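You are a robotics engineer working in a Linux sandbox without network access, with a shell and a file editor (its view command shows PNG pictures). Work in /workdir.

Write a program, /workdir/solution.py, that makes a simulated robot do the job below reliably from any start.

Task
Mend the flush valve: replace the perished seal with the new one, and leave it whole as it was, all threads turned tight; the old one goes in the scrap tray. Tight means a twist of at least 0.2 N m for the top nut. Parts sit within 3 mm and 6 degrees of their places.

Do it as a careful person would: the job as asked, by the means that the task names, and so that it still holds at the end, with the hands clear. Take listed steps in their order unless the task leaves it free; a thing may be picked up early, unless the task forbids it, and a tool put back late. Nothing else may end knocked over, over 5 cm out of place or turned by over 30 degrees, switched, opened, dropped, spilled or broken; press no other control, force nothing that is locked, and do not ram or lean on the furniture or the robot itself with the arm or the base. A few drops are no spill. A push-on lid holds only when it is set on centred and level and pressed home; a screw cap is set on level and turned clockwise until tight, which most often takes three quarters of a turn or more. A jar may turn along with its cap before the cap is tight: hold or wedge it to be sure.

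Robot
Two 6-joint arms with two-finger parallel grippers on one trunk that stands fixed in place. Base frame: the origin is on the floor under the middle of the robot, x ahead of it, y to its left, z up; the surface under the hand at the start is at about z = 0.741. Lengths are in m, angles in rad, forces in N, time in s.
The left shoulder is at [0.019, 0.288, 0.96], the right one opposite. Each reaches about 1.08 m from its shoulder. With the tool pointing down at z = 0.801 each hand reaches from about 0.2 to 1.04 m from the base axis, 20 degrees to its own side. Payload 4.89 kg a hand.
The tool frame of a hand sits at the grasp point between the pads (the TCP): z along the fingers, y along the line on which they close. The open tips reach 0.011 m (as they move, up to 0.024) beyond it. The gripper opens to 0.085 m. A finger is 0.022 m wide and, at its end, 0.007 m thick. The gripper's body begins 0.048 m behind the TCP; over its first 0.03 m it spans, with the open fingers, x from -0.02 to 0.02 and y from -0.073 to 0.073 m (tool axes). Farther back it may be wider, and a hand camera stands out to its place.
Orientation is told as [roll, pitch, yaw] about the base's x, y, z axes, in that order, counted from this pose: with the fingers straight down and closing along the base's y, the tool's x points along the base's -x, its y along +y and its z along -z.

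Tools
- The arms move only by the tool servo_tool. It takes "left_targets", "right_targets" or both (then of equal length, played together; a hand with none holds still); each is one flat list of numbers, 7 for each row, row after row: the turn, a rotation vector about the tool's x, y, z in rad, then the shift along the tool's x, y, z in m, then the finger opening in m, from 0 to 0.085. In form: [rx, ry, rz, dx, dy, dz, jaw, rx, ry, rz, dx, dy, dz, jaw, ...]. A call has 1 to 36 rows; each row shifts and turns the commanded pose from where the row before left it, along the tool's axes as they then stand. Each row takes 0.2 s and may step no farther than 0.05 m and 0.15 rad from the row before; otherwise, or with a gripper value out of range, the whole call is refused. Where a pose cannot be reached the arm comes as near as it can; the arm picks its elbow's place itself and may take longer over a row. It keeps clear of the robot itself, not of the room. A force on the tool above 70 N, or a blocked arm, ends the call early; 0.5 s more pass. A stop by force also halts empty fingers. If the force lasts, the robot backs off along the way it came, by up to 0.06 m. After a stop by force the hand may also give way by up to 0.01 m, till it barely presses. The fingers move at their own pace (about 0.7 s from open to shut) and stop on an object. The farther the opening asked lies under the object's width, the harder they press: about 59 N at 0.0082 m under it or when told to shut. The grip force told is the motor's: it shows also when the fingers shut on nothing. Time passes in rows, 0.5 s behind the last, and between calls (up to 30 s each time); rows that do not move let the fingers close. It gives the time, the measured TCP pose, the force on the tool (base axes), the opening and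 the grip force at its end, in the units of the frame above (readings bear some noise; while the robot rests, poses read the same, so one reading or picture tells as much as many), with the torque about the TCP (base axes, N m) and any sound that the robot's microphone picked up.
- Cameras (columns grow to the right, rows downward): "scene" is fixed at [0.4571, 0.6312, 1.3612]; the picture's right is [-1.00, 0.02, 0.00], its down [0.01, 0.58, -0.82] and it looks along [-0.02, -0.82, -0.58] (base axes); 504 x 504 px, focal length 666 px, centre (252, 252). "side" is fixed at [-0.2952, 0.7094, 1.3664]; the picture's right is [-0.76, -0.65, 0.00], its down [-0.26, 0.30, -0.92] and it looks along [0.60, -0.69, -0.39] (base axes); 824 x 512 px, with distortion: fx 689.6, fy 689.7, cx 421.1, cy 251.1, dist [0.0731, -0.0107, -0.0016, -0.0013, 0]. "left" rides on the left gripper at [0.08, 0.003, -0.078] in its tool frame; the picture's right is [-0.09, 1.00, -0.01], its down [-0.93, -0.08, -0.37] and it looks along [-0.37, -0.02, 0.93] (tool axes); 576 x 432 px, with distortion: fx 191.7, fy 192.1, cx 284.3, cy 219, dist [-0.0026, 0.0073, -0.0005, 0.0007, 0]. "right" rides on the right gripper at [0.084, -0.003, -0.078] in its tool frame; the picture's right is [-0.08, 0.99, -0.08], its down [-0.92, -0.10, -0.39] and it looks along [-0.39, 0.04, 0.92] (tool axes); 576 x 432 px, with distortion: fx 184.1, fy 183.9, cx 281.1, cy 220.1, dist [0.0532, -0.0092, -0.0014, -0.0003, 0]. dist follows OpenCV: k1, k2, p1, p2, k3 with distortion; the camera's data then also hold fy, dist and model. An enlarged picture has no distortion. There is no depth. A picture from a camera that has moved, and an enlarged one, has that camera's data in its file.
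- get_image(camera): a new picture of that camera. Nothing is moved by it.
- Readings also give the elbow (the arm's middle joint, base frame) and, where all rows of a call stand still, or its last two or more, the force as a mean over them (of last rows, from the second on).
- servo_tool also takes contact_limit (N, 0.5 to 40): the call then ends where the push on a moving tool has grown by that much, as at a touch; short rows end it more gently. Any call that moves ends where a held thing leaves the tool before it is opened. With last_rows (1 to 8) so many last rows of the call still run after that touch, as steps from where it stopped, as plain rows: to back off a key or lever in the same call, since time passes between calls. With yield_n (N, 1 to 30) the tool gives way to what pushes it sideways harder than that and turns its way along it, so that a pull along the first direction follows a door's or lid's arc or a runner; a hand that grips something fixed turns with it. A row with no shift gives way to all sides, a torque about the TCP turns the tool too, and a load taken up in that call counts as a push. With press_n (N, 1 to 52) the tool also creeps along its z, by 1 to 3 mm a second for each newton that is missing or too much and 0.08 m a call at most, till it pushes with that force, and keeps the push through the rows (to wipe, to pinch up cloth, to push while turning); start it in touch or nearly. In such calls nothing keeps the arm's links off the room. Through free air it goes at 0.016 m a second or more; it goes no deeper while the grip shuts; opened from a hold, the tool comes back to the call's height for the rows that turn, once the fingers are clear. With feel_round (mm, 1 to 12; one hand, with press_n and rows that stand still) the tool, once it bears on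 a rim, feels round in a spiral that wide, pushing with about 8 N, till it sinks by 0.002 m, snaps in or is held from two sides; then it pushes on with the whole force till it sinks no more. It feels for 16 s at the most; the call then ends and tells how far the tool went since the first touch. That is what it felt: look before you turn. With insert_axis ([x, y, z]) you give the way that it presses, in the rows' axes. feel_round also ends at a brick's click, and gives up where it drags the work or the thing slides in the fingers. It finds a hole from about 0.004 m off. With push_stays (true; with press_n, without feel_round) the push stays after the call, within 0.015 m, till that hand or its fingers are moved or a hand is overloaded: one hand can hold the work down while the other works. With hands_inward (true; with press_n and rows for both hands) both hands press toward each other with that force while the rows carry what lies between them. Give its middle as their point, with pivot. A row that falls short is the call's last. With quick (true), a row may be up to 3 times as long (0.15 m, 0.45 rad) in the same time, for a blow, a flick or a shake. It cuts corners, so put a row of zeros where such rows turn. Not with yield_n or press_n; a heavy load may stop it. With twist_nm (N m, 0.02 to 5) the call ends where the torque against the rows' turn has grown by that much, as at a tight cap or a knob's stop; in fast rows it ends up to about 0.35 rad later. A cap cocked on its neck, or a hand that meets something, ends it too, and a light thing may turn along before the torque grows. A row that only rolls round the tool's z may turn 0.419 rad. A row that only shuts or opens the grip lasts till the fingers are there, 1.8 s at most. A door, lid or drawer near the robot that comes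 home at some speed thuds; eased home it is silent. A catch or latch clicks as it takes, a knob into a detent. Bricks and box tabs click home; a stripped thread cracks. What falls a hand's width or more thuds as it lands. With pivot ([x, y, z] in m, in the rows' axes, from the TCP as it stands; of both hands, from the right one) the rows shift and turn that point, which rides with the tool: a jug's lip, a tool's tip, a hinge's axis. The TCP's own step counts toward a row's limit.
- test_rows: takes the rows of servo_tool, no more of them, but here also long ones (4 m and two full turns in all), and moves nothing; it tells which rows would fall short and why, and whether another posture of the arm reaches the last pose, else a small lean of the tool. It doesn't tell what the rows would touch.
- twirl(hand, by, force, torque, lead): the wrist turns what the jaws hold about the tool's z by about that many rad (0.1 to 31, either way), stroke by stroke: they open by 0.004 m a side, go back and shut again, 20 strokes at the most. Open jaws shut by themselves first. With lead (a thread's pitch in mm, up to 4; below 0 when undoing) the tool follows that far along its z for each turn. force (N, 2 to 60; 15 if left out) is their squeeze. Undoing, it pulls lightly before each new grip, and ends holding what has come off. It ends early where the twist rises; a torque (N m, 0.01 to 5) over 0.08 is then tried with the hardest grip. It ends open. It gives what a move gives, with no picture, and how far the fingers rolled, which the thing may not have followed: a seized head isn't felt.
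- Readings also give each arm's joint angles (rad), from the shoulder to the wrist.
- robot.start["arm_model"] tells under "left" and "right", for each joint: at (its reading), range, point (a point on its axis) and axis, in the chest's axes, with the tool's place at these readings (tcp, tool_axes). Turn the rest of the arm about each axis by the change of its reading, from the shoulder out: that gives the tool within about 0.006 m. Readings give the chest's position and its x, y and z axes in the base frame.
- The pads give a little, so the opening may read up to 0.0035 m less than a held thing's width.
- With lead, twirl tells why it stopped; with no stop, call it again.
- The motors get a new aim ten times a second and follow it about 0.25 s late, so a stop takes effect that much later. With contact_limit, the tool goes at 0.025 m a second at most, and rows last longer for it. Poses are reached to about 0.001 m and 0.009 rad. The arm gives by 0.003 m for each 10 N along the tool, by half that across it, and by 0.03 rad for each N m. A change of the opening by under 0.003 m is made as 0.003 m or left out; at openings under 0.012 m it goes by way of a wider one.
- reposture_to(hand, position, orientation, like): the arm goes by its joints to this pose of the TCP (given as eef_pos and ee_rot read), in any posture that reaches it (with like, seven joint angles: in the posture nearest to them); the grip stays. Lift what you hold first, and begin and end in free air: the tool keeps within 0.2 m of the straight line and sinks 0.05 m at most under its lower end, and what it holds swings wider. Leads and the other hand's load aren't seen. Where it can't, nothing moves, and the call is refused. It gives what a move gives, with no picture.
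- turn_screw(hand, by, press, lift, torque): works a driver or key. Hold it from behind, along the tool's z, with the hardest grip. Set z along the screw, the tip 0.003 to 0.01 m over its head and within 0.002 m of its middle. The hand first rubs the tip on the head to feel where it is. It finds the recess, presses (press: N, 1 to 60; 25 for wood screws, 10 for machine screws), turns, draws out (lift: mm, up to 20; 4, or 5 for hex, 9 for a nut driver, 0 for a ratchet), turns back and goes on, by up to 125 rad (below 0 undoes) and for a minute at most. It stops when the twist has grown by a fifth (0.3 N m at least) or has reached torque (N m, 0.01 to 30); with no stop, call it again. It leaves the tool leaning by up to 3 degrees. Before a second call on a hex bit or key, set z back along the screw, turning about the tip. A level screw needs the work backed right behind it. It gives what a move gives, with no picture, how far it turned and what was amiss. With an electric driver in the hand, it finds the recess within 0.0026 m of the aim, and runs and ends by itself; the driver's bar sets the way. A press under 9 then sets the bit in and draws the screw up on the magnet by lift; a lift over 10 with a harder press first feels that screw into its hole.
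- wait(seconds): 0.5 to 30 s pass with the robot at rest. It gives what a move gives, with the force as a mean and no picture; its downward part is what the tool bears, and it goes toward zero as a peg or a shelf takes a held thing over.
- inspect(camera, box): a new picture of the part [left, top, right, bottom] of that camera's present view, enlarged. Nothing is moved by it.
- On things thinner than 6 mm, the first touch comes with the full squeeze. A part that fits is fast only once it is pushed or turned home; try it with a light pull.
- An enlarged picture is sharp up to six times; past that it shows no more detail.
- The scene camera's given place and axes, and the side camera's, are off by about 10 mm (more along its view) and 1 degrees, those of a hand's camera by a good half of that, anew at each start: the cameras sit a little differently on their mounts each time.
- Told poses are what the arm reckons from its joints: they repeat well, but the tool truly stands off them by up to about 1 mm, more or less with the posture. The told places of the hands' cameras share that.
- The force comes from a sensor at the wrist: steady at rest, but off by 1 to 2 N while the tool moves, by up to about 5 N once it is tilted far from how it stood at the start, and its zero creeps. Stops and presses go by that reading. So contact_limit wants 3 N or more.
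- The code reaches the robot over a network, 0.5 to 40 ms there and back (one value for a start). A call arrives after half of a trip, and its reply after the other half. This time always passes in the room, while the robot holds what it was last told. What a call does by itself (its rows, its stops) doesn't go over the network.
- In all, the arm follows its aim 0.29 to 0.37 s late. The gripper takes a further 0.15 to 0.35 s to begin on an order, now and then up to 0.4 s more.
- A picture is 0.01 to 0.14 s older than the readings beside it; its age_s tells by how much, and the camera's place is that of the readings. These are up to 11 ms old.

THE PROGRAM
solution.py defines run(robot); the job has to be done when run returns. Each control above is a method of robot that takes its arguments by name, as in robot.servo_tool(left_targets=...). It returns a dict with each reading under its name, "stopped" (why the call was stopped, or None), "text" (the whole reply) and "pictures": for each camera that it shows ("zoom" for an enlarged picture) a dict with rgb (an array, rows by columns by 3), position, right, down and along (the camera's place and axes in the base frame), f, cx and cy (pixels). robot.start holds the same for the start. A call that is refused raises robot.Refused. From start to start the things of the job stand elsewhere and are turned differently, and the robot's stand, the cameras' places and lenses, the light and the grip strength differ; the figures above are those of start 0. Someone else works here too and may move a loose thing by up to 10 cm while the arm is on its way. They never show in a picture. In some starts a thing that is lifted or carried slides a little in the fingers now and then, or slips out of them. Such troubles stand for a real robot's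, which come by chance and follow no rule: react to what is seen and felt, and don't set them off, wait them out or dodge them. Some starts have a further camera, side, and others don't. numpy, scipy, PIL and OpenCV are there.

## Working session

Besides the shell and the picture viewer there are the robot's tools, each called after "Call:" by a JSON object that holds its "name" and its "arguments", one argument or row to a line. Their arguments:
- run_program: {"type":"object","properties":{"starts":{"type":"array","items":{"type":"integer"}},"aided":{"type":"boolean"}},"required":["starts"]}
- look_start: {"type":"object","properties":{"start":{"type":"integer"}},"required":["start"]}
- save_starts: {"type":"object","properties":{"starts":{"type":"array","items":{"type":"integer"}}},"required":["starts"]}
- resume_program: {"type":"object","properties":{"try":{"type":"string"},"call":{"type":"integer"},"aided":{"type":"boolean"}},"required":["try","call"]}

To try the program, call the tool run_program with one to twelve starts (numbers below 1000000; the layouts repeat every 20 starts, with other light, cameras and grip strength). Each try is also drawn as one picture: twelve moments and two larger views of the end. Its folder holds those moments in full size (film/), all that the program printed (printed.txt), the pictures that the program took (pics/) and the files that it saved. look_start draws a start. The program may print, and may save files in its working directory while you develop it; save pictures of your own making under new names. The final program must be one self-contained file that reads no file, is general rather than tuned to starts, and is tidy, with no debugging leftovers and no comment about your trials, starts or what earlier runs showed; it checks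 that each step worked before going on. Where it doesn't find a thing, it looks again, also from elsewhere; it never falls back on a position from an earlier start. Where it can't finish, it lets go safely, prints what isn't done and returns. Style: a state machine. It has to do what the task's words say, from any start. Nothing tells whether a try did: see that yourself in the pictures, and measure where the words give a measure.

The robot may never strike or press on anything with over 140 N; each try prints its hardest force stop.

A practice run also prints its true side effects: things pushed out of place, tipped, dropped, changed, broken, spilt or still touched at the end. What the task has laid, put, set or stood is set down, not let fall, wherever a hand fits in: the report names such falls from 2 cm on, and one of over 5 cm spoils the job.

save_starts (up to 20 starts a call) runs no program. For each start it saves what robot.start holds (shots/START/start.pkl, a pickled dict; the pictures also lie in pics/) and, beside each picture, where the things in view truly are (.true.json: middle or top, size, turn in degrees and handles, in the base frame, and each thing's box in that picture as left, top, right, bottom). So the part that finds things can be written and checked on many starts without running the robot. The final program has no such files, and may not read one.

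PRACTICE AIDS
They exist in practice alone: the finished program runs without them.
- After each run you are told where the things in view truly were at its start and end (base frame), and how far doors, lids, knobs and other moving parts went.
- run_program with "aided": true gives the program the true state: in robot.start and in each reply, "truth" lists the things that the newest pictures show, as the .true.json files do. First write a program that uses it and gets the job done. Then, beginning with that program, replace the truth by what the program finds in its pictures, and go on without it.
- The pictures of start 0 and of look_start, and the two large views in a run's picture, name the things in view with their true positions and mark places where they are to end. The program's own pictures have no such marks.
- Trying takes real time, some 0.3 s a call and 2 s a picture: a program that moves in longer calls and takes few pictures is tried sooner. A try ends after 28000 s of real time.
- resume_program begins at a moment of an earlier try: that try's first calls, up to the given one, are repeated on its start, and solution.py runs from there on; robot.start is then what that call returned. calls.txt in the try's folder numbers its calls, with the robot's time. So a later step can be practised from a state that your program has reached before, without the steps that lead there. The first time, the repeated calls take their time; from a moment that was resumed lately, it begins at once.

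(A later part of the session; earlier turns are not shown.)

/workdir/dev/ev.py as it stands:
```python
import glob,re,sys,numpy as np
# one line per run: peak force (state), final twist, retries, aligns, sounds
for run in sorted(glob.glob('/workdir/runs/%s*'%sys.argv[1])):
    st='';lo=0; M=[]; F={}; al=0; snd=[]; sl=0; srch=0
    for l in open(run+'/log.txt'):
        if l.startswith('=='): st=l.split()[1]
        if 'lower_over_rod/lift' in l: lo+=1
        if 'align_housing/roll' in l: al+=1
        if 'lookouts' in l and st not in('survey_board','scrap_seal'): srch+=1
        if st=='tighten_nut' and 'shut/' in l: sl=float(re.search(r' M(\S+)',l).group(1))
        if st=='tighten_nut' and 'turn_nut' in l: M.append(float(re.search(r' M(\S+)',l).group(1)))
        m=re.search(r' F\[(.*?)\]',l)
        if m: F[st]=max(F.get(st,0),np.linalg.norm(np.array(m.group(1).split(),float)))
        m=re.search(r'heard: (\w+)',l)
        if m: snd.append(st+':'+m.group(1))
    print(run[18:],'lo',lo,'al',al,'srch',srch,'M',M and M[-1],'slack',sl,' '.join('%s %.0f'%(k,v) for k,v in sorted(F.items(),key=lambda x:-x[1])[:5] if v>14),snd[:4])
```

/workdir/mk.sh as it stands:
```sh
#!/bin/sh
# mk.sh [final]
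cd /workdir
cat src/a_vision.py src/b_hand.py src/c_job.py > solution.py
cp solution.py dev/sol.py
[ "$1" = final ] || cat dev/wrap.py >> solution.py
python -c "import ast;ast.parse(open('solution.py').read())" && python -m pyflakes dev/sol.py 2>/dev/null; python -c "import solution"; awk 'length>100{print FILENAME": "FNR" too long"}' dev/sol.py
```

Call:
{"name": "run_program", "arguments": {
  "starts": [6000,6103,6205,6309,6412,6513,6615,6717,6818,6908,7016,7102]
}}

```text
start 6000: the program ran to its end; ended at 632 s after 448 calls; force stops 0; side effects: none; picture: runs/032_start6000/film.png
truly, at the start (base frame, m): new seal middle [0.483, 0.136, 0.767], turned -55.0 degrees; valve float middle [0.443, -0.064, 0.797], turned -89.0 degrees; valve housing middle [0.443, -0.064, 0.812], turned -89.0 degrees; top nut middle [0.443, -0.064, 0.873], turned 70.0 degrees; perished seal middle [0.443, -0.064, 0.776], turned -89.0 degrees; scrap top [0.452, -0.252, 0.757], turned -71.0 degrees; fire extinguisher middle [0.631, -0.616, 0.908], turned -179.0 degrees; valve leaflet middle [0.777, -0.138, 0.874], turned -72.0 degrees; scrap tray middle [0.452, -0.252, 0.766], turned -71.0 degrees; flush valve base middle [0.443, -0.064, 0.813], turned -89.0 degrees; valve board middle [0.405, -0.065, 0.753], turned -89.0 degrees
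truly, at the end (base frame, m): new seal middle [0.443, -0.064, 0.776], turned -52.0 degrees; lift tube middle [0.443, -0.064, 0.811], turned -87.0 degrees; valve float middle [0.443, -0.065, 0.797], turned -88.0 degrees; valve housing middle [0.444, -0.064, 0.812], turned -91.0 degrees; top nut middle [0.443, -0.064, 0.872], turned -34.0 degrees; perished seal middle [0.451, -0.254, 0.76], turned -96.0 degrees; scrap top [0.452, -0.252, 0.757], turned -71.0 degrees; scrap tray middle [0.452, -0.252, 0.766], turned -71.0 degrees; yellow t-shirt middle [0.621, 0.372, 0.769], its own corners (two of the hem, then the upper outer ends) [[0.557, 0.389, 0.743], [0.587, 0.302, 0.743], [0.618, 0.275, 0.742], [0.576, 0.454, 0.742]], the middle of its top edge [0.72, 0.352, 0.743], 20% lying open; flush valve base middle [0.443, -0.064, 0.813], turned -91.0 degrees; valve board middle [0.406, -0.065, 0.753], turned -89.0 degrees; fire extinguisher middle [0.631, -0.616, 0.908], turned -179.0 degrees
Setback while trying to start the new seal on the rod: the left hand was stopped: stopped in row 6 (left hand): the held thing left the tool; the commanded pose is now the measured one
The valve is mended and the old seal is in the scrap tray.

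start 6103: the program ran to its end; ended at 610 s after 422 calls; force stops 0; side effects: none; picture: runs/032_start6103/film.png
truly, at the start (base frame, m): new seal middle [0.567, 0.261, 0.772], turned -93.0 degrees; lift tube middle [0.511, 0.058, 0.818], turned -93.0 degrees; valve float middle [0.511, 0.058, 0.804], turned -93.0 degrees; valve housing middle [0.511, 0.058, 0.819], turned -93.0 degrees; top nut middle [0.511, 0.058, 0.884], turned 138.0 degrees; perished seal middle [0.511, 0.058, 0.782], turned -93.0 degrees; scrap top [0.524, -0.154, 0.761], turned 88.0 degrees; fire extinguisher middle [0.663, -0.503, 0.912], turned 177.0 degrees; scrap tray middle [0.524, -0.154, 0.769], turned 88.0 degrees; yellow t-shirt middle [0.712, 0.483, 0.772], its own corners (two of the hem, then the upper outer ends) [[0.65, 0.504, 0.745], [0.675, 0.415, 0.745], [0.704, 0.386, 0.745], [0.672, 0.567, 0.745]], the middle of its top edge [0.811, 0.457, 0.746], 20% lying open; flush valve base middle [0.511, 0.058, 0.82], turned -93.0 degrees; valve board middle [0.471, 0.06, 0.756], turned -93.0 degrees; valve leaflet middle [0.749, 0.045, 0.876], turned -90.0 degrees
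truly, at the end (base frame, m): new seal middle [0.511, 0.058, 0.782], turned -94.0 degrees; lift tube middle [0.511, 0.057, 0.818], turned -93.0 degrees; valve float middle [0.512, 0.058, 0.804], turned -94.0 degrees; valve housing middle [0.511, 0.058, 0.819], turned -96.0 degrees; top nut middle [0.511, 0.058, 0.883], turned -178.0 degrees; perished seal middle [0.529, -0.157, 0.764], turned -135.0 degrees; scrap top [0.524, -0.154, 0.761], turned 88.0 degrees; scrap tray middle [0.524, -0.154, 0.769], turned 88.0 degrees; yellow t-shirt middle [0.712, 0.483, 0.772], its own corners (two of the hem, then the upper outer ends) [[0.65, 0.504, 0.745], [0.675, 0.415, 0.745], [0.704, 0.386, 0.745], [0.672, 0.567, 0.745]], the middle of its top edge [0.811, 0.457, 0.746], 20% lying open; flush valve base middle [0.511, 0.058, 0.82], turned -94.0 degrees; fire extinguisher middle [0.663, -0.503, 0.912], turned 177.0 degrees; valve board middle [0.471, 0.06, 0.756], turned -93.0 degrees
The valve is mended and the old seal is in the scrap tray.

start 6205: the program ran to its end; ended at 586 s after 410 calls; force stops 0; side effects: none; picture: runs/032_start6205/film.png
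truly, at the start (base frame, m): new seal middle [0.537, 0.101, 0.758], turned -72.0 degrees; lift tube middle [0.466, -0.089, 0.802], turned -97.0 degrees; valve float middle [0.466, -0.089, 0.788], turned -97.0 degrees; valve housing middle [0.466, -0.089, 0.803], turned -97.0 degrees; top nut middle [0.466, -0.089, 0.862], turned -97.0 degrees; perished seal middle [0.466, -0.089, 0.767], turned -97.0 degrees; scrap top [0.454, -0.3, 0.748], turned 163.0 degrees; valve leaflet middle [0.728, -0.032, 0.865], turned -99.0 degrees; fire extinguisher middle [0.577, -0.665, 0.897], turned 173.0 degrees; flush valve base middle [0.466, -0.089, 0.804], turned -97.0 degrees; valve board middle [0.43, -0.084, 0.744], turned -97.0 degrees; scrap tray middle [0.454, -0.3, 0.757], turned 163.0 degrees; yellow t-shirt middle [0.702, 0.319, 0.76], its own corners (two of the hem, then the upper outer ends) [[0.642, 0.345, 0.734], [0.659, 0.254, 0.734], [0.686, 0.224, 0.733], [0.669, 0.406, 0.733]], the middle of its top edge [0.798, 0.286, 0.734], 20% lying open
truly, at the end (base frame, m): new seal middle [0.467, -0.089, 0.767], turned -76.0 degrees; lift tube middle [0.467, -0.089, 0.802], turned -96.0 degrees; valve float middle [0.467, -0.089, 0.788], turned -95.0 degrees; valve housing middle [0.467, -0.089, 0.803], turned -96.0 degrees; top nut middle [0.467, -0.089, 0.862], turned -153.0 degrees; perished seal middle [0.458, -0.3, 0.751], turned -94.0 degrees; scrap top [0.454, -0.3, 0.748], turned 163.0 degrees; scrap tray middle [0.454, -0.3, 0.757], turned 163.0 degrees; flush valve base middle [0.467, -0.089, 0.804], turned -98.0 degrees; yellow t-shirt middle [0.702, 0.319, 0.76], its own corners (two of the hem, then the upper outer ends) [[0.642, 0.345, 0.734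], [0.659, 0.254, 0.734], [0.686, 0.224, 0.733], [0.669, 0.406, 0.733]], the middle of its top edge [0.798, 0.286, 0.734], 20% lying open; valve board middle [0.43, -0.084, 0.744], turned -97.0 degrees; fire extinguisher middle [0.577, -0.665, 0.897], turned 173.0 degrees
The valve is mended and the old seal is in the scrap tray.

start 6309: the program ran to its end; ended at 656 s after 452 calls; force stops 0; side effects: none; picture: runs/032_start6309/film.png
truly, at the start (base frame, m): new seal middle [0.6, 0.073, 0.771], turned 82.0 degrees; lift tube middle [0.522, -0.121, 0.818], turned -99.0 degrees; valve float middle [0.522, -0.121, 0.803], turned -99.0 degrees; valve housing middle [0.522, -0.121, 0.819], turned -99.0 degrees; top nut middle [0.522, -0.121, 0.882], turned -99.0 degrees; perished seal middle [0.522, -0.121, 0.781], turned -99.0 degrees; scrap top [0.509, -0.349, 0.76], turned 1.0 degrees; scrap tray middle [0.509, -0.349, 0.769], turned 1.0 degrees; flush valve base middle [0.522, -0.121, 0.82], turned -99.0 degrees; fire extinguisher middle [0.607, -0.698, 0.909], turned 171.0 degrees; valve leaflet middle [0.758, -0.263, 0.876], turned -105.0 degrees; valve board middle [0.483, -0.114, 0.756], turned -99.0 degrees
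truly, at the end (base frame, m): new seal middle [0.522, -0.121, 0.781], turned 90.0 degrees; lift tube middle [0.523, -0.121, 0.818], turned -100.0 degrees; valve float middle [0.523, -0.12, 0.803], turned -99.0 degrees; valve housing middle [0.522, -0.121, 0.819], turned -99.0 degrees; top nut middle [0.522, -0.121, 0.882], turned 86.0 degrees; perished seal middle [0.509, -0.351, 0.763], turned -131.0 degrees; scrap top [0.509, -0.349, 0.76], turned 1.0 degrees; scrap tray middle [0.509, -0.349, 0.769], turned 1.0 degrees; yellow t-shirt middle [0.771, 0.278, 0.771], its own corners (two of the hem, then the upper outer ends) [[0.712, 0.306, 0.745], [0.726, 0.215, 0.745], [0.751, 0.183, 0.744], [0.741, 0.366, 0.744]], the middle of its top edge [0.866, 0.241, 0.745], 20% lying open; flush valve base middle [0.522, -0.121, 0.82], turned -101.0 degrees; valve board middle [0.483, -0.114, 0.756], turned -99.0 degrees; fire extinguisher middle [0.607, -0.698, 0.909], turned 171.0 degrees; valve leaflet middle [0.758, -0.263, 0.876], turned -105.0 degrees
The valve is mended and the old seal is in the scrap tray.

start 6412: the program ran to its end; ended at 575 s after 393 calls; force stops 0; side effects: none; picture: runs/032_start6412/film.png
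truly, at the start (base frame, m): new seal middle [0.914, 0.219, 0.759], turned 81.0 degrees; lift tube middle [0.849, 0.028, 0.802], turned -98.0 degrees; valve float middle [0.849, 0.028, 0.788], turned -98.0 degrees; valve housing middle [0.849, 0.028, 0.803], turned -98.0 degrees; top nut middle [0.849, 0.028, 0.864], turned -11.0 degrees; perished seal middle [0.849, 0.028, 0.768], turned -98.0 degrees; scrap top [0.841, -0.172, 0.748], turned 110.0 degrees; scrap tray middle [0.841, -0.172, 0.756], turned 110.0 degrees
truly, at the end (base frame, m): new seal middle [0.849, 0.027, 0.768], turned 57.0 degrees; lift tube middle [0.849, 0.027, 0.802], turned -97.0 degrees; valve float middle [0.849, 0.027, 0.788], turned -98.0 degrees; valve housing middle [0.848, 0.028, 0.803], turned -98.0 degrees; top nut middle [0.849, 0.028, 0.863], turned -29.0 degrees; perished seal middle [0.842, -0.172, 0.751], turned -130.0 degrees; scrap top [0.842, -0.172, 0.748], turned 110.0 degrees; scrap tray middle [0.842, -0.172, 0.756], turned 110.0 degrees; flush valve base middle [0.849, 0.028, 0.804], turned -99.0 degrees; valve board middle [0.812, 0.033, 0.744], turned -98.0 degrees; yellow t-shirt middle [1.092, 0.431, 0.76], its own corners (two of the hem, then the upper outer ends) [[1.033, 0.458, 0.734], [1.048, 0.367, 0.734], [1.074, 0.336, 0.733], [1.061, 0.519, 0.733]], the middle of its top edge [1.188, 0.396, 0.734], 20% lying open; fire extinguisher middle [0.949, -0.544, 0.902], turned 172.0 degrees
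The valve is mended and the old seal is in the scrap tray.

start 6513: the program ran to its end; ended at 595 s after 415 calls; force stops 0; side effects: none; picture: runs/032_start6513/film.png
truly, at the start (base frame, m): new seal middle [0.696, 0.2, 0.76], turned 85.0 degrees; lift tube middle [0.708, -0.006, 0.806], turned -75.0 degrees; valve float middle [0.708, -0.006, 0.791], turned -75.0 degrees; valve housing middle [0.708, -0.006, 0.807], turned -75.0 degrees; top nut middle [0.708, -0.006, 0.87], turned 59.0 degrees; perished seal middle [0.708, -0.006, 0.77], turned -75.0 degrees; scrap top [0.767, -0.198, 0.75], turned -144.0 degrees; scrap tray middle [0.767, -0.198, 0.759], turned -144.0 degrees; fire extinguisher middle [1.024, -0.499, 0.898], turned -165.0 degrees
truly, at the end (base frame, m): new seal middle [0.709, -0.006, 0.77], turned 72.0 degrees; lift tube middle [0.709, -0.007, 0.806], turned -66.0 degrees; valve float middle [0.708, -0.008, 0.791], turned -73.0 degrees; valve housing middle [0.709, -0.007, 0.806], turned -74.0 degrees; top nut middle [0.709, -0.006, 0.868], turned 74.0 degrees; perished seal middle [0.766, -0.197, 0.753], turned -115.0 degrees; scrap top [0.768, -0.199, 0.75], turned -144.0 degrees; scrap tray middle [0.768, -0.199, 0.759], turned -144.0 degrees; yellow t-shirt middle [0.774, 0.46, 0.761], its own corners (two of the hem, then the upper outer ends) [[0.708, 0.462, 0.735], [0.758, 0.385, 0.735], [0.794, 0.366, 0.734], [0.71, 0.529, 0.734]], the middle of its top edge [0.875, 0.465, 0.735], 20% lying open; flush valve base middle [0.709, -0.006, 0.808], turned -76.0 degrees; valve board middle [0.671, -0.016, 0.745], turned -75.0 degrees; fire extinguisher middle [1.024, -0.499, 0.898], turned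 -165.0 degrees
The valve is mended and the old seal is in the scrap tray.

start 6615: the program ran to its end; ended at 598 s after 403 calls; force stops 0; side effects: none; picture: runs/032_start6615/film.png
truly, at the start (base frame, m): new seal middle [0.543, 0.194, 0.772], turned 101.0 degrees; lift tube middle [0.488, -0.012, 0.818], turned -92.0 degrees; valve float middle [0.488, -0.012, 0.803], turned -92.0 degrees; valve housing middle [0.488, -0.012, 0.819], turned -92.0 degrees; top nut middle [0.488, -0.012, 0.884], turned 105.0 degrees; perished seal middle [0.488, -0.012, 0.782], turned -92.0 degrees; scrap top [0.525, -0.233, 0.761], turned -14.0 degrees; fire extinguisher middle [0.645, -0.574, 0.91], turned 178.0 degrees; scrap tray middle [0.525, -0.233, 0.769], turned -14.0 degrees; flush valve base middle [0.488, -0.012, 0.82], turned -92.0 degrees; valve leaflet middle [0.766, 0.006, 0.877], turned -100.0 degrees; valve board middle [0.449, -0.01, 0.757], turned -92.0 degrees
truly, at the end (base frame, m): new seal middle [0.488, -0.012, 0.782], turned 100.0 degrees; lift tube middle [0.488, -0.011, 0.818], turned -98.0 degrees; valve float middle [0.488, -0.011, 0.804], turned -87.0 degrees; valve housing middle [0.488, -0.012, 0.819], turned -93.0 degrees; top nut middle [0.488, -0.012, 0.882], turned -64.0 degrees; perished seal middle [0.525, -0.234, 0.764], turned -134.0 degrees; scrap top [0.526, -0.233, 0.761], turned -14.0 degrees; scrap tray middle [0.526, -0.233, 0.769], turned -14.0 degrees; yellow t-shirt middle [0.687, 0.415, 0.772], its own corners (two of the hem, then the upper outer ends) [[0.624, 0.435, 0.746], [0.649, 0.347, 0.746], [0.679, 0.318, 0.745], [0.646, 0.498, 0.745]], the middle of its top edge [0.785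, 0.39, 0.746], 20% lying open; flush valve base middle [0.488, -0.012, 0.82], turned -93.0 degrees; valve board middle [0.449, -0.01, 0.757], turned -92.0 degrees; fire extinguisher middle [0.645, -0.574, 0.91], turned 178.0 degrees
The valve is mended and the old seal is in the scrap tray.

start 6717: the program ran to its end; ended at 571 s after 411 calls; force stops 0; side effects: none; picture: runs/032_start6717/film.png
truly, at the start (base frame, m): new seal middle [0.53, 0.182, 0.769], turned -71.0 degrees; lift tube middle [0.476, -0.022, 0.814], turned -92.0 degrees; valve float middle [0.476, -0.022, 0.8], turned -92.0 degrees; valve housing middle [0.476, -0.022, 0.815], turned -92.0 degrees; top nut middle [0.476, -0.022, 0.877], turned 43.0 degrees; perished seal middle [0.476, -0.022, 0.778], turned -92.0 degrees; scrap top [0.492, -0.219, 0.758], turned 135.0 degrees; scrap tray middle [0.492, -0.219, 0.767], turned 135.0 degrees; valve leaflet middle [0.769, -0.078, 0.874], turned -90.0 degrees; flush valve base middle [0.476, -0.022, 0.816], turned -92.0 degrees; valve board middle [0.438, -0.021, 0.754], turned -92.0 degrees; fire extinguisher middle [0.638, -0.582, 0.909], turned 178.0 degrees; yellow t-shirt middle [0.672, 0.406, 0.77], its own corners (two of the hem, then the upper outer ends) [[0.61, 0.426, 0.743], [0.636, 0.338, 0.743], [0.665, 0.31, 0.743], [0.631, 0.489, 0.743]], the middle of its top edge [0.771, 0.382, 0.743], 20% lying open
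truly, at the end (base frame, m): new seal middle [0.477, -0.022, 0.778], turned -69.0 degrees; lift tube middle [0.477, -0.021, 0.814], turned -91.0 degrees; valve float middle [0.477, -0.021, 0.8], turned -91.0 degrees; valve housing middle [0.476, -0.021, 0.815], turned -93.0 degrees; top nut middle [0.477, -0.022, 0.877], turned -3.0 degrees; perished seal middle [0.493, -0.219, 0.761], turned -127.0 degrees; scrap top [0.493, -0.219, 0.758], turned 135.0 degrees; scrap tray middle [0.493, -0.219, 0.767], turned 135.0 degrees; yellow t-shirt middle [0.672, 0.406, 0.77], its own corners (two of the hem, then the upper outer ends) [[0.61, 0.426, 0.743], [0.636, 0.338, 0.743], [0.665, 0.31, 0.743], [0.631, 0.489, 0.743]], the middle of its top edge [0.771, 0.382, 0.743], 20% lying open; flush valve base middle [0.477, -0.022, 0.816], turned -93.0 degrees; valve board middle [0.438, -0.021, 0.754], turned -92.0 degrees; fire extinguisher middle [0.638, -0.582, 0.909], turned 178.0 degrees
The valve is mended and the old seal is in the scrap tray.

start 6818: the program ran to its end; ended at 568 s after 407 calls; force stops 0; side effects: none; picture: runs/032_start6818/film.png
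truly, at the start (base frame, m): new seal middle [0.527, 0.326, 0.774], turned -88.0 degrees; lift tube middle [0.501, 0.132, 0.818], turned -86.0 degrees; valve float middle [0.501, 0.132, 0.804], turned -86.0 degrees; valve housing middle [0.501, 0.132, 0.818], turned -86.0 degrees; top nut middle [0.501, 0.132, 0.88], turned 45.0 degrees; perished seal middle [0.501, 0.132, 0.783], turned -86.0 degrees; scrap top [0.547, -0.066, 0.763], turned -28.0 degrees; scrap tray middle [0.547, -0.066, 0.772], turned -28.0 degrees; flush valve base middle [0.501, 0.132, 0.819], turned -86.0 degrees; valve board middle [0.464, 0.129, 0.759], turned -86.0 degrees; yellow t-shirt middle [0.654, 0.577, 0.775], its own corners (two of the hem, then the upper outer ends) [[0.59, 0.591, 0.749], [0.624, 0.506, 0.749], [0.656, 0.481, 0.749], [0.604, 0.656, 0.749]], the middle of its top edge [0.755, 0.563, 0.749], 20% lying open; valve leaflet middle [0.802, 0.138, 0.88], turned -96.0 degrees
truly, at the end (base frame, m): new seal middle [0.501, 0.132, 0.783], turned -89.0 degrees; lift tube middle [0.502, 0.132, 0.818], turned 96.0 degrees; valve float middle [0.502, 0.133, 0.804], turned 93.0 degrees; valve housing middle [0.502, 0.132, 0.818], turned -87.0 degrees; top nut middle [0.501, 0.132, 0.878], turned 162.0 degrees; perished seal middle [0.547, -0.065, 0.766], turned -119.0 degrees; scrap top [0.548, -0.066, 0.763], turned -28.0 degrees; scrap tray middle [0.548, -0.066, 0.772], turned -28.0 degrees; yellow t-shirt middle [0.654, 0.577, 0.775], its own corners (two of the hem, then the upper outer ends) [[0.59, 0.591, 0.749], [0.624, 0.506, 0.749], [0.656, 0.481, 0.749], [0.604, 0.656, 0.749]], the middle of its top edge [0.755, 0.563, 0.749], 20% lying open; flush valve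 base middle [0.501, 0.132, 0.819], turned -87.0 degrees; valve board middle [0.464, 0.129, 0.759], turned -86.0 degrees; fire extinguisher middle [0.72, -0.408, 0.915], turned -176.0 degrees
The valve is mended and the old seal is in the scrap tray.

start 6908: the program ran to its end; ended at 621 s after 448 calls; force stops 0; side effects: none; picture: runs/032_start6908/film.png
truly, at the start (base frame, m): new seal middle [0.477, 0.111, 0.771], turned -99.0 degrees; lift tube middle [0.425, -0.084, 0.814], turned -92.0 degrees; valve float middle [0.425, -0.084, 0.8], turned -92.0 degrees; valve housing middle [0.425, -0.084, 0.815], turned -92.0 degrees; top nut middle [0.425, -0.084, 0.874], turned -92.0 degrees; perished seal middle [0.425, -0.084, 0.78], turned -92.0 degrees; scrap top [0.455, -0.283, 0.761], turned 2.0 degrees; fire extinguisher middle [0.586, -0.646, 0.911], turned 178.0 degrees; yellow t-shirt middle [0.625, 0.342, 0.772], its own corners (two of the hem, then the upper outer ends) [[0.563, 0.363, 0.746], [0.588, 0.274, 0.746], [0.618, 0.246, 0.746], [0.585, 0.426, 0.746]], the middle of its top edge [0.724, 0.318, 0.746], 20% lying open; flush valve base middle [0.425, -0.084, 0.816], turned -92.0 degrees; valve leaflet middle [0.738, -0.217, 0.877], turned -102.0 degrees; valve board middle [0.388, -0.083, 0.756], turned -92.0 degrees; scrap tray middle [0.455, -0.283, 0.769], turned 2.0 degrees
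truly, at the end (base frame, m): new seal middle [0.425, -0.084, 0.78], turned -103.0 degrees; lift tube middle [0.425, -0.084, 0.814], turned -92.0 degrees; valve float middle [0.426, -0.084, 0.8], turned -97.0 degrees; valve housing middle [0.425, -0.084, 0.815], turned -93.0 degrees; top nut middle [0.426, -0.084, 0.874], turned 130.0 degrees; perished seal middle [0.454, -0.283, 0.764], turned -90.0 degrees; scrap top [0.455, -0.282, 0.761], turned 2.0 degrees; scrap tray middle [0.455, -0.282, 0.769], turned 2.0 degrees; fire extinguisher middle [0.586, -0.646, 0.911], turned 178.0 degrees; valve leaflet middle [0.738, -0.217, 0.877], turned -102.0 degrees; yellow t-shirt middle [0.625, 0.342, 0.772], its own corners (two of the hem, then the upper outer ends) [[0.563, 0.363, 0.746], [0.588, 0.274, 0.746], [0.618, 0.246, 0.746], [0.585, 0.426, 0.746]], the middle of its top edge [0.724, 0.318, 0.746], 20% lying open; flush valve base middle [0.426, -0.084, 0.816], turned -93.0 degrees; valve board middle [0.389, -0.083, 0.756], turned -92.0 degrees
The valve is mended and the old seal is in the scrap tray.

start 7016: the program ran to its end; ended at 664 s after 459 calls; force stops 0; side effects: none; picture: runs/032_start7016/film.png
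truly, at the start (base frame, m): new seal middle [0.545, 0.18, 0.765], turned -111.0 degrees; lift tube middle [0.491, -0.012, 0.808], turned -94.0 degrees; valve float middle [0.491, -0.012, 0.794], turned -94.0 degrees; valve housing middle [0.491, -0.012, 0.809], turned -94.0 degrees; top nut middle [0.491, -0.012, 0.869], turned -94.0 degrees; perished seal middle [0.491, -0.012, 0.774], turned -94.0 degrees; scrap top [0.504, -0.204, 0.754], turned 68.0 degrees; scrap tray middle [0.504, -0.204, 0.763], turned 68.0 degrees; valve leaflet middle [0.738, -0.111, 0.871], turned -100.0 degrees; flush valve base middle [0.491, -0.012, 0.81], turned -94.0 degrees; valve board middle [0.454, -0.009, 0.75], turned -94.0 degrees; fire extinguisher middle [0.631, -0.575, 0.908], turned 176.0 degrees
truly, at the end (base frame, m): new seal middle [0.491, -0.012, 0.774], turned 139.0 degrees; lift tube middle [0.491, -0.011, 0.808], turned -84.0 degrees; valve float middle [0.49, -0.011, 0.794], turned -91.0 degrees; valve housing middle [0.491, -0.011, 0.809], turned -97.0 degrees; top nut middle [0.491, -0.012, 0.869], turned 110.0 degrees; perished seal middle [0.502, -0.205, 0.757], turned -126.0 degrees; scrap top [0.504, -0.204, 0.754], turned 68.0 degrees; scrap tray middle [0.504, -0.204, 0.763], turned 68.0 degrees; yellow t-shirt middle [0.706, 0.407, 0.766], its own corners (two of the hem, then the upper outer ends) [[0.644, 0.43, 0.74], [0.666, 0.341, 0.74], [0.694, 0.311, 0.74], [0.668, 0.493, 0.74]], the middle of its top edge [0.804, 0.379, 0.74], 20% lying open; flush valve base middle [0.491, -0.012, 0.81], turned -95.0 degrees; valve board middle [0.454, -0.009, 0.75], turned -94.0 degrees; fire extinguisher middle [0.631, -0.575, 0.908], turned 176.0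 degrees
Setback while trying to start the new seal on the rod: the left hand was stopped: stopped in row 17 (left hand): the held thing left the tool; the commanded pose is now the measured one
The valve is mended and the old seal is in the scrap tray.

start 7102: the program ran to its end; ended at 581 s after 408 calls; force stops 0; side effects: none; picture: runs/032_start7102/film.png
truly, at the start (base frame, m): new seal middle [0.561, 0.224, 0.765], turned -101.0 degrees; lift tube middle [0.53, 0.014, 0.812], turned -87.0 degrees; valve float middle [0.53, 0.014, 0.797], turned -87.0 degrees; valve housing middle [0.53, 0.014, 0.813], turned -87.0 degrees; top nut middle [0.53, 0.014, 0.877], turned -4.0 degrees; perished seal middle [0.53, 0.014, 0.775], turned -87.0 degrees; scrap top [0.568, -0.19, 0.754], turned 175.0 degrees; scrap tray middle [0.568, -0.19, 0.762], turned 175.0 degrees; flush valve base middle [0.53, 0.014, 0.814], turned -87.0 degrees; valve board middle [0.491, 0.012, 0.75], turned -87.0 degrees; valve leaflet middle [0.77, 0.024, 0.87], turned -92.0 degrees; yellow t-shirt middle [0.689, 0.457, 0.765], its own corners (two of the hem, then the upper outer ends) [[0.626, 0.472, 0.739], [0.658, 0.386, 0.739], [0.69, 0.36, 0.738], [0.641, 0.537, 0.738]], the middle of its top edge [0.79, 0.441, 0.739], 20% lying open
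truly, at the end (base frame, m): new seal middle [0.531, 0.014, 0.775], turned -103.0 degrees; lift tube middle [0.53, 0.014, 0.812], turned -88.0 degrees; valve float middle [0.53, 0.014, 0.797], turned -88.0 degrees; valve housing middle [0.53, 0.015, 0.813], turned -88.0 degrees; top nut middle [0.53, 0.014, 0.877], turned 38.0 degrees; perished seal middle [0.569, -0.191, 0.757], turned -122.0 degrees; scrap top [0.568, -0.19, 0.754], turned 175.0 degrees; scrap tray middle [0.568, -0.19, 0.762], turned 175.0 degrees; yellow t-shirt middle [0.689, 0.457, 0.765], its own corners (two of the hem, then the upper outer ends) [[0.626, 0.472, 0.739], [0.658, 0.386, 0.739], [0.69, 0.36, 0.738], [0.641, 0.537, 0.738]], the middle of its top edge [0.79, 0.441, 0.739], 20% lying open; flush valve base middle [0.53, 0.014, 0.814], turned -88.0 degrees; valve board middle [0.491, 0.012, 0.75], turned -87.0 degrees; fire extinguisher middle [0.736, -0.53, 0.905], turned -177.0 degrees
The valve is mended and the old seal is in the scrap tray.
```

```bash
cd /workdir; python dev/ev.py 032 | cut -c1-200; cat dev/ph.py; python dev/ph.py 032_start6818 "park_tube|fit_tube" "." 90 | cut -c1-210
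```

```text
start6000 lo 0 al 1 srch 1 M 0.36 slack 0.0 pull_seal 32 start_seal 19 seat_seal 18 []
start6103 lo 1 al 0 srch 0 M 0.36 slack -0.04 pull_seal 25 []
start6205 lo 0 al 0 srch 0 M 0.36 slack 0.0 pull_seal 24 []
start6309 lo 2 al 0 srch 1 M 0.39 slack 0.01 pull_seal 23 []
start6412 lo 0 al 0 srch 0 M 0.4 slack 0.01 pull_seal 26 seat_seal 17 start_seal 17 []
start6513 lo 2 al 0 srch 0 M 0.41 slack 0.03 pull_seal 24 []
start6615 lo 0 al 0 srch 0 M 0.38 slack -0.04 seat_seal 28 start_seal 28 pull_seal 25 []
start6717 lo 0 al 1 srch 0 M 0.4 slack 0.04 pull_seal 24 seat_seal 15 start_seal 15 []
start6818 lo 0 al 0 srch 1 M 0.39 slack 0.03 pull_seal 26 seat_seal 15 start_seal 15 []
start6908 lo 0 al 1 srch 0 M 0.34 slack -0.01 start_seal 29 pull_seal 25 seat_seal 17 []
start7016 lo 0 al 0 srch 1 M 0.35 slack -0.02 pull_seal 35 start_seal 24 seat_seal 23 ['start_seal:thud']
start7102 lo 0 al 1 srch 0 M 0.35 slack -0.03 pull_seal 25 []
import sys,glob,re
# ph.py RUN state [regex] [maxlines]
run=sorted(glob.glob('/workdir/runs/%s'%sys.argv[1]))[-1]; on=False; out=[]; n=0
for l in open(run+'/log.txt').read().split('\n'):
    m=re.match(r'(\d+) ',l)
    if m: n=int(m.group(1))
    if l.startswith('==') and 'recover' not in l: on=bool(re.search(sys.argv[2],l))
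    if on and not re.match(r'\d+ pic \w+ ?$',l) and (len(sys.argv)<4 or re.search(sys.argv[3],l)): out.append((('' if m else '(%d)'%n)+re.sub(r'(?<=[ \[-])0\.','.',re.sub(' +',' ',l)))[:140])
k=int(sys.argv[4]) if len(sys.argv)>4 else 50
print('\n'.join(out[:k] if k>0 else out[k:])); print('...%d more'%(len(out)-abs(k))) if len(out)>abs(k) else 0
(130)== park_tube t169 real 308
132 l approach/travel t171 [497.8 135.2 895.1] F[.1 -.9 -.7] M0.07 g45.6 
(133) match fit tube sup .92 d[-.1 .4 1.1] tilt .0 
(133) match fit tube sup .91 d[-.1 .0 .0] tilt .0 
(133) match centred bare tube sup .30 d[.8 -.5 .0] tilt .0 
134 l approach/settle t172 [498.2 134.4 895.4] F[-.5 -.9 -.8] M0.08 g45.6 
135 l approach/settle t174 [499.5 133.5 895.4] F[-.3 -.9 -1.1] M0.08 g45.6 
136 l approach/feel t176 [498.9 133.5 850.9] F[-.4 -.8 -.4] M0.07 g45.6 
(137) match fit tube sup .90 d[-1.2 .6 .9] tilt .0 
(137) match fit tube sup .88 d[-.1 .1 .0] tilt .0 
(137) match centred bare tube sup .33 d[1.1 -.7 .0] tilt .0 
138 l approach/settle t177 [499.8 133.8 849.8] F[-.4 -.8 -.6] M0.06 g45.6 
139 l approach/settle t178 [499.1 133.6 850.8] F[-.3 -.8 -.9] M0.08 g45.6 
140 l shut/set_jaw t180 [499.0 133.6 850.8] F[-.4 -.8 -.6] M0.07 g20.4 
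141 l lift_off/lift t183 [498.4 133.9 962.7] F[-.2 -1.0 -1.1] M0.05 g20.4 
143 l set_down/travel t187 [362.9 277.1 869.0] F[.7 -1.0 -1.1] M0.02 g20.4 
(144) match centred bare tube sup .27 d[-.1 .7 .0] tilt .5 
145 l set_down/travel t188 [363.9 275.1 863.0] F[.6 -1.4 -.9] M0.00 g20.4 
146 l set_down/feel t191 [364.0 275.3 825.0] F[1.0 -1.2 .0] M-.01 g20.4 TOUCH 
147 l let_go/set_jaw t192 [364.0 275.3 825.0] F[.6 -1.3 -.5] M0.00 g32.8 
148 l leave/lift t194 [363.7 275.0 870.7] F[.2 -1.2 -.5] M0.00 g32.8 
(149) match fit tube sup .97 d[-.4 -.2 1.4] tilt .0 
(149) match fit tube sup .89 d[-.0 .1 .0] tilt .0 
(149) match centred bare tube sup .35 d[.1 -.9 .0] tilt .0 
(244)== fit_tube t318 real 662
246 r make_room/stand_by t320 [420.9 -172.8 1031.3] F[.6 .4 .0] M0.01 g63.6 
248 l approach/travel t325 [362.9 268.9 870.4] F[.7 1.3 .5] M0.01 g45.2 
(249) match fit tube sup .99 d[.2 1.5 1.6] tilt .0 
(249) match fit tube sup .91 d[-.2 -.1 .0] tilt .0 
(249) match centred bare tube sup .39 d[.6 .9 .0] tilt .0 
250 l approach/settle t326 [362.8 272.0 869.4] F[.0 1.3 .5] M-.02 g44.8 
251 l approach/feel t329 [362.9 271.8 823.9] F[.2 1.7 .4] M0.00 g44.8 
(252) match fit tube sup .94 d[-.8 -1.6 1.5] tilt .0 
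(252) match fit tube sup .84 d[-.3 -.1 .0] tilt .0 
(252) match centred bare tube sup .36 d[1.5 2.1 .0] tilt .0 
253 l approach/settle t330 [363.7 273.1 824.0] F[.4 1.4 .5] M-.01 g45.2 
254 l shut/set_jaw t331 [363.7 273.1 824.1] F[.5 1.5 .6] M-.01 g20.4 
255 l lift_off/lift t335 [362.9 273.5 962.0] F[.2 1.7 -.2] M0.01 g20.4 
256 l offer/travel t339 [499.1 136.4 963.4] F[.6 -1.5 -1.2] M0.00 g20.4 
257 r offer/travel t341 [412.6 11.9 949.9] F[1.2 1.0 -.1] M0.06 g63.6 
(259) match centred bare tube sup .36 d[-.1 -.3 .0] tilt .4 
(259) match track_base plate sup .94 d[-.3 .7 .0] tilt .0 
(259) match track_base rod end sup 1.00 d[.8 .3 .0] tilt .0 
260 l offer/settle t342 [502.3 133.2 950.4] F[.2 -1.0 -.8] M0.01 g20.4 
261 l offer/settle t344 [501.2 134.0 951.4] F[.4 -.8 -1.0] M0.01 g20.4 
(263) match centred bare tube sup .35 d[-.2 -.3 .0] tilt .1 
(263) match track_base plate sup .96 d[-.7 -.4 .0] tilt .0 
(263) match track_base rod end sup 1.00 d[.8 .4 .0] tilt .0 
264 l offer/settle t345 [502.3 133.4 950.5] F[.0 -1.5 -1.0] M0.03 g20.4 
265 l lower_over_rod/feel t350 [501.4 133.3 849.9] F[-.1 -1.6 .1] M0.03 g20.4 TOUCH 
266 l let_go/set_jaw t351 [502.4 133.5 849.9] F[-.1 -1.3 -.1] M0.03 g32.8 
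267 l leave/lift t353 [502.4 133.6 895.2] F[.1 -1.1 -.8] M0.03 g32.8 
268 l watch/travel t355 [416.3 255.5 948.7] F[-.5 -1.5 -1.2] M0.17 g32.8 
269 r watch/travel t356 [413.2 13.0 950.2] F[1.6 .1 -.3] M0.13 g63.6 
(271) match is_seated tube sup .94 d[.1 .4 -.7] tilt .3 
(271) match centred bare tube sup .58 d[-.0 .0 .0] tilt .3 
```

View /workdir/runs/032_start6818/film.png

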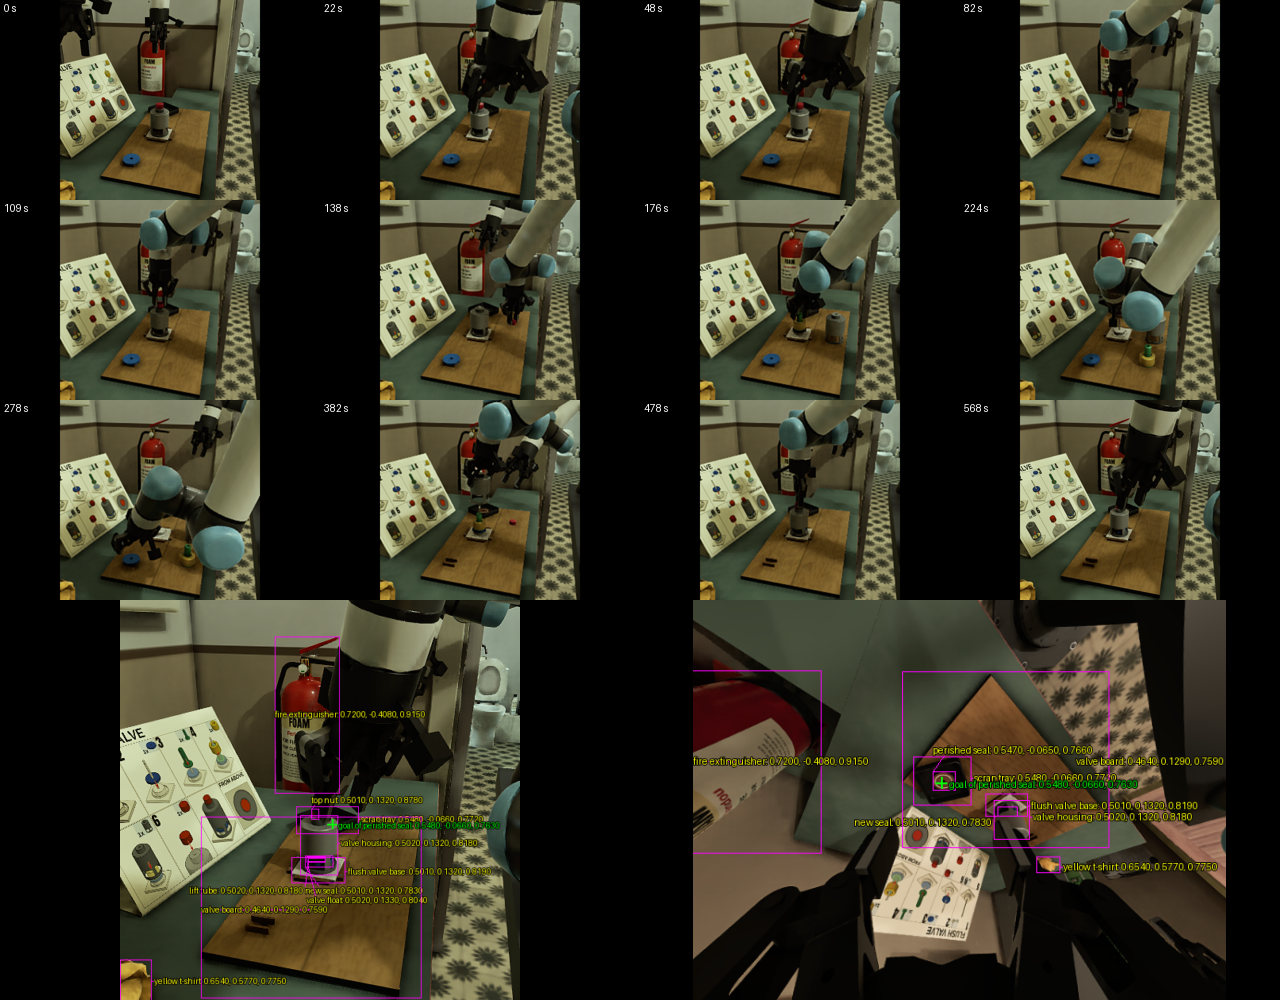

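```bash
cd /workdir; cp -r src old/src_032; ./mk.sh final; tail -4 solution.py; wc -l solution.py; grep -n -i -E "open\(|pickle|truth|debug|trial|start [0-9]|print\(" solution.py; md5sum solution.py
```

```text
def run(robot):
    Job(robot).run()
1951 solution.py
497:    trials = [[Body("plate", housing.at(-0.008), turn(yaw * UP), 1.0), housing]
500:                 for bodies in trials), key=lambda found: found.support)
550:    trials = [replace(tube, slide=slide, foot=tube.at(shift))
552:    matches = [match([view], [trial], AXES * 0.004, [0.1 * UP], rounds=2) for trial in trials]
1618:            print("Not done: " + "; ".join(step.value for step in undone))
1620:            print("The valve is mended and the old seal is in the scrap tray.")
1631:                print(f"Setback while trying to {state.value}: {setback}")
69e6fcc82a6e11a615ee5729837eabcb  solution.py
```

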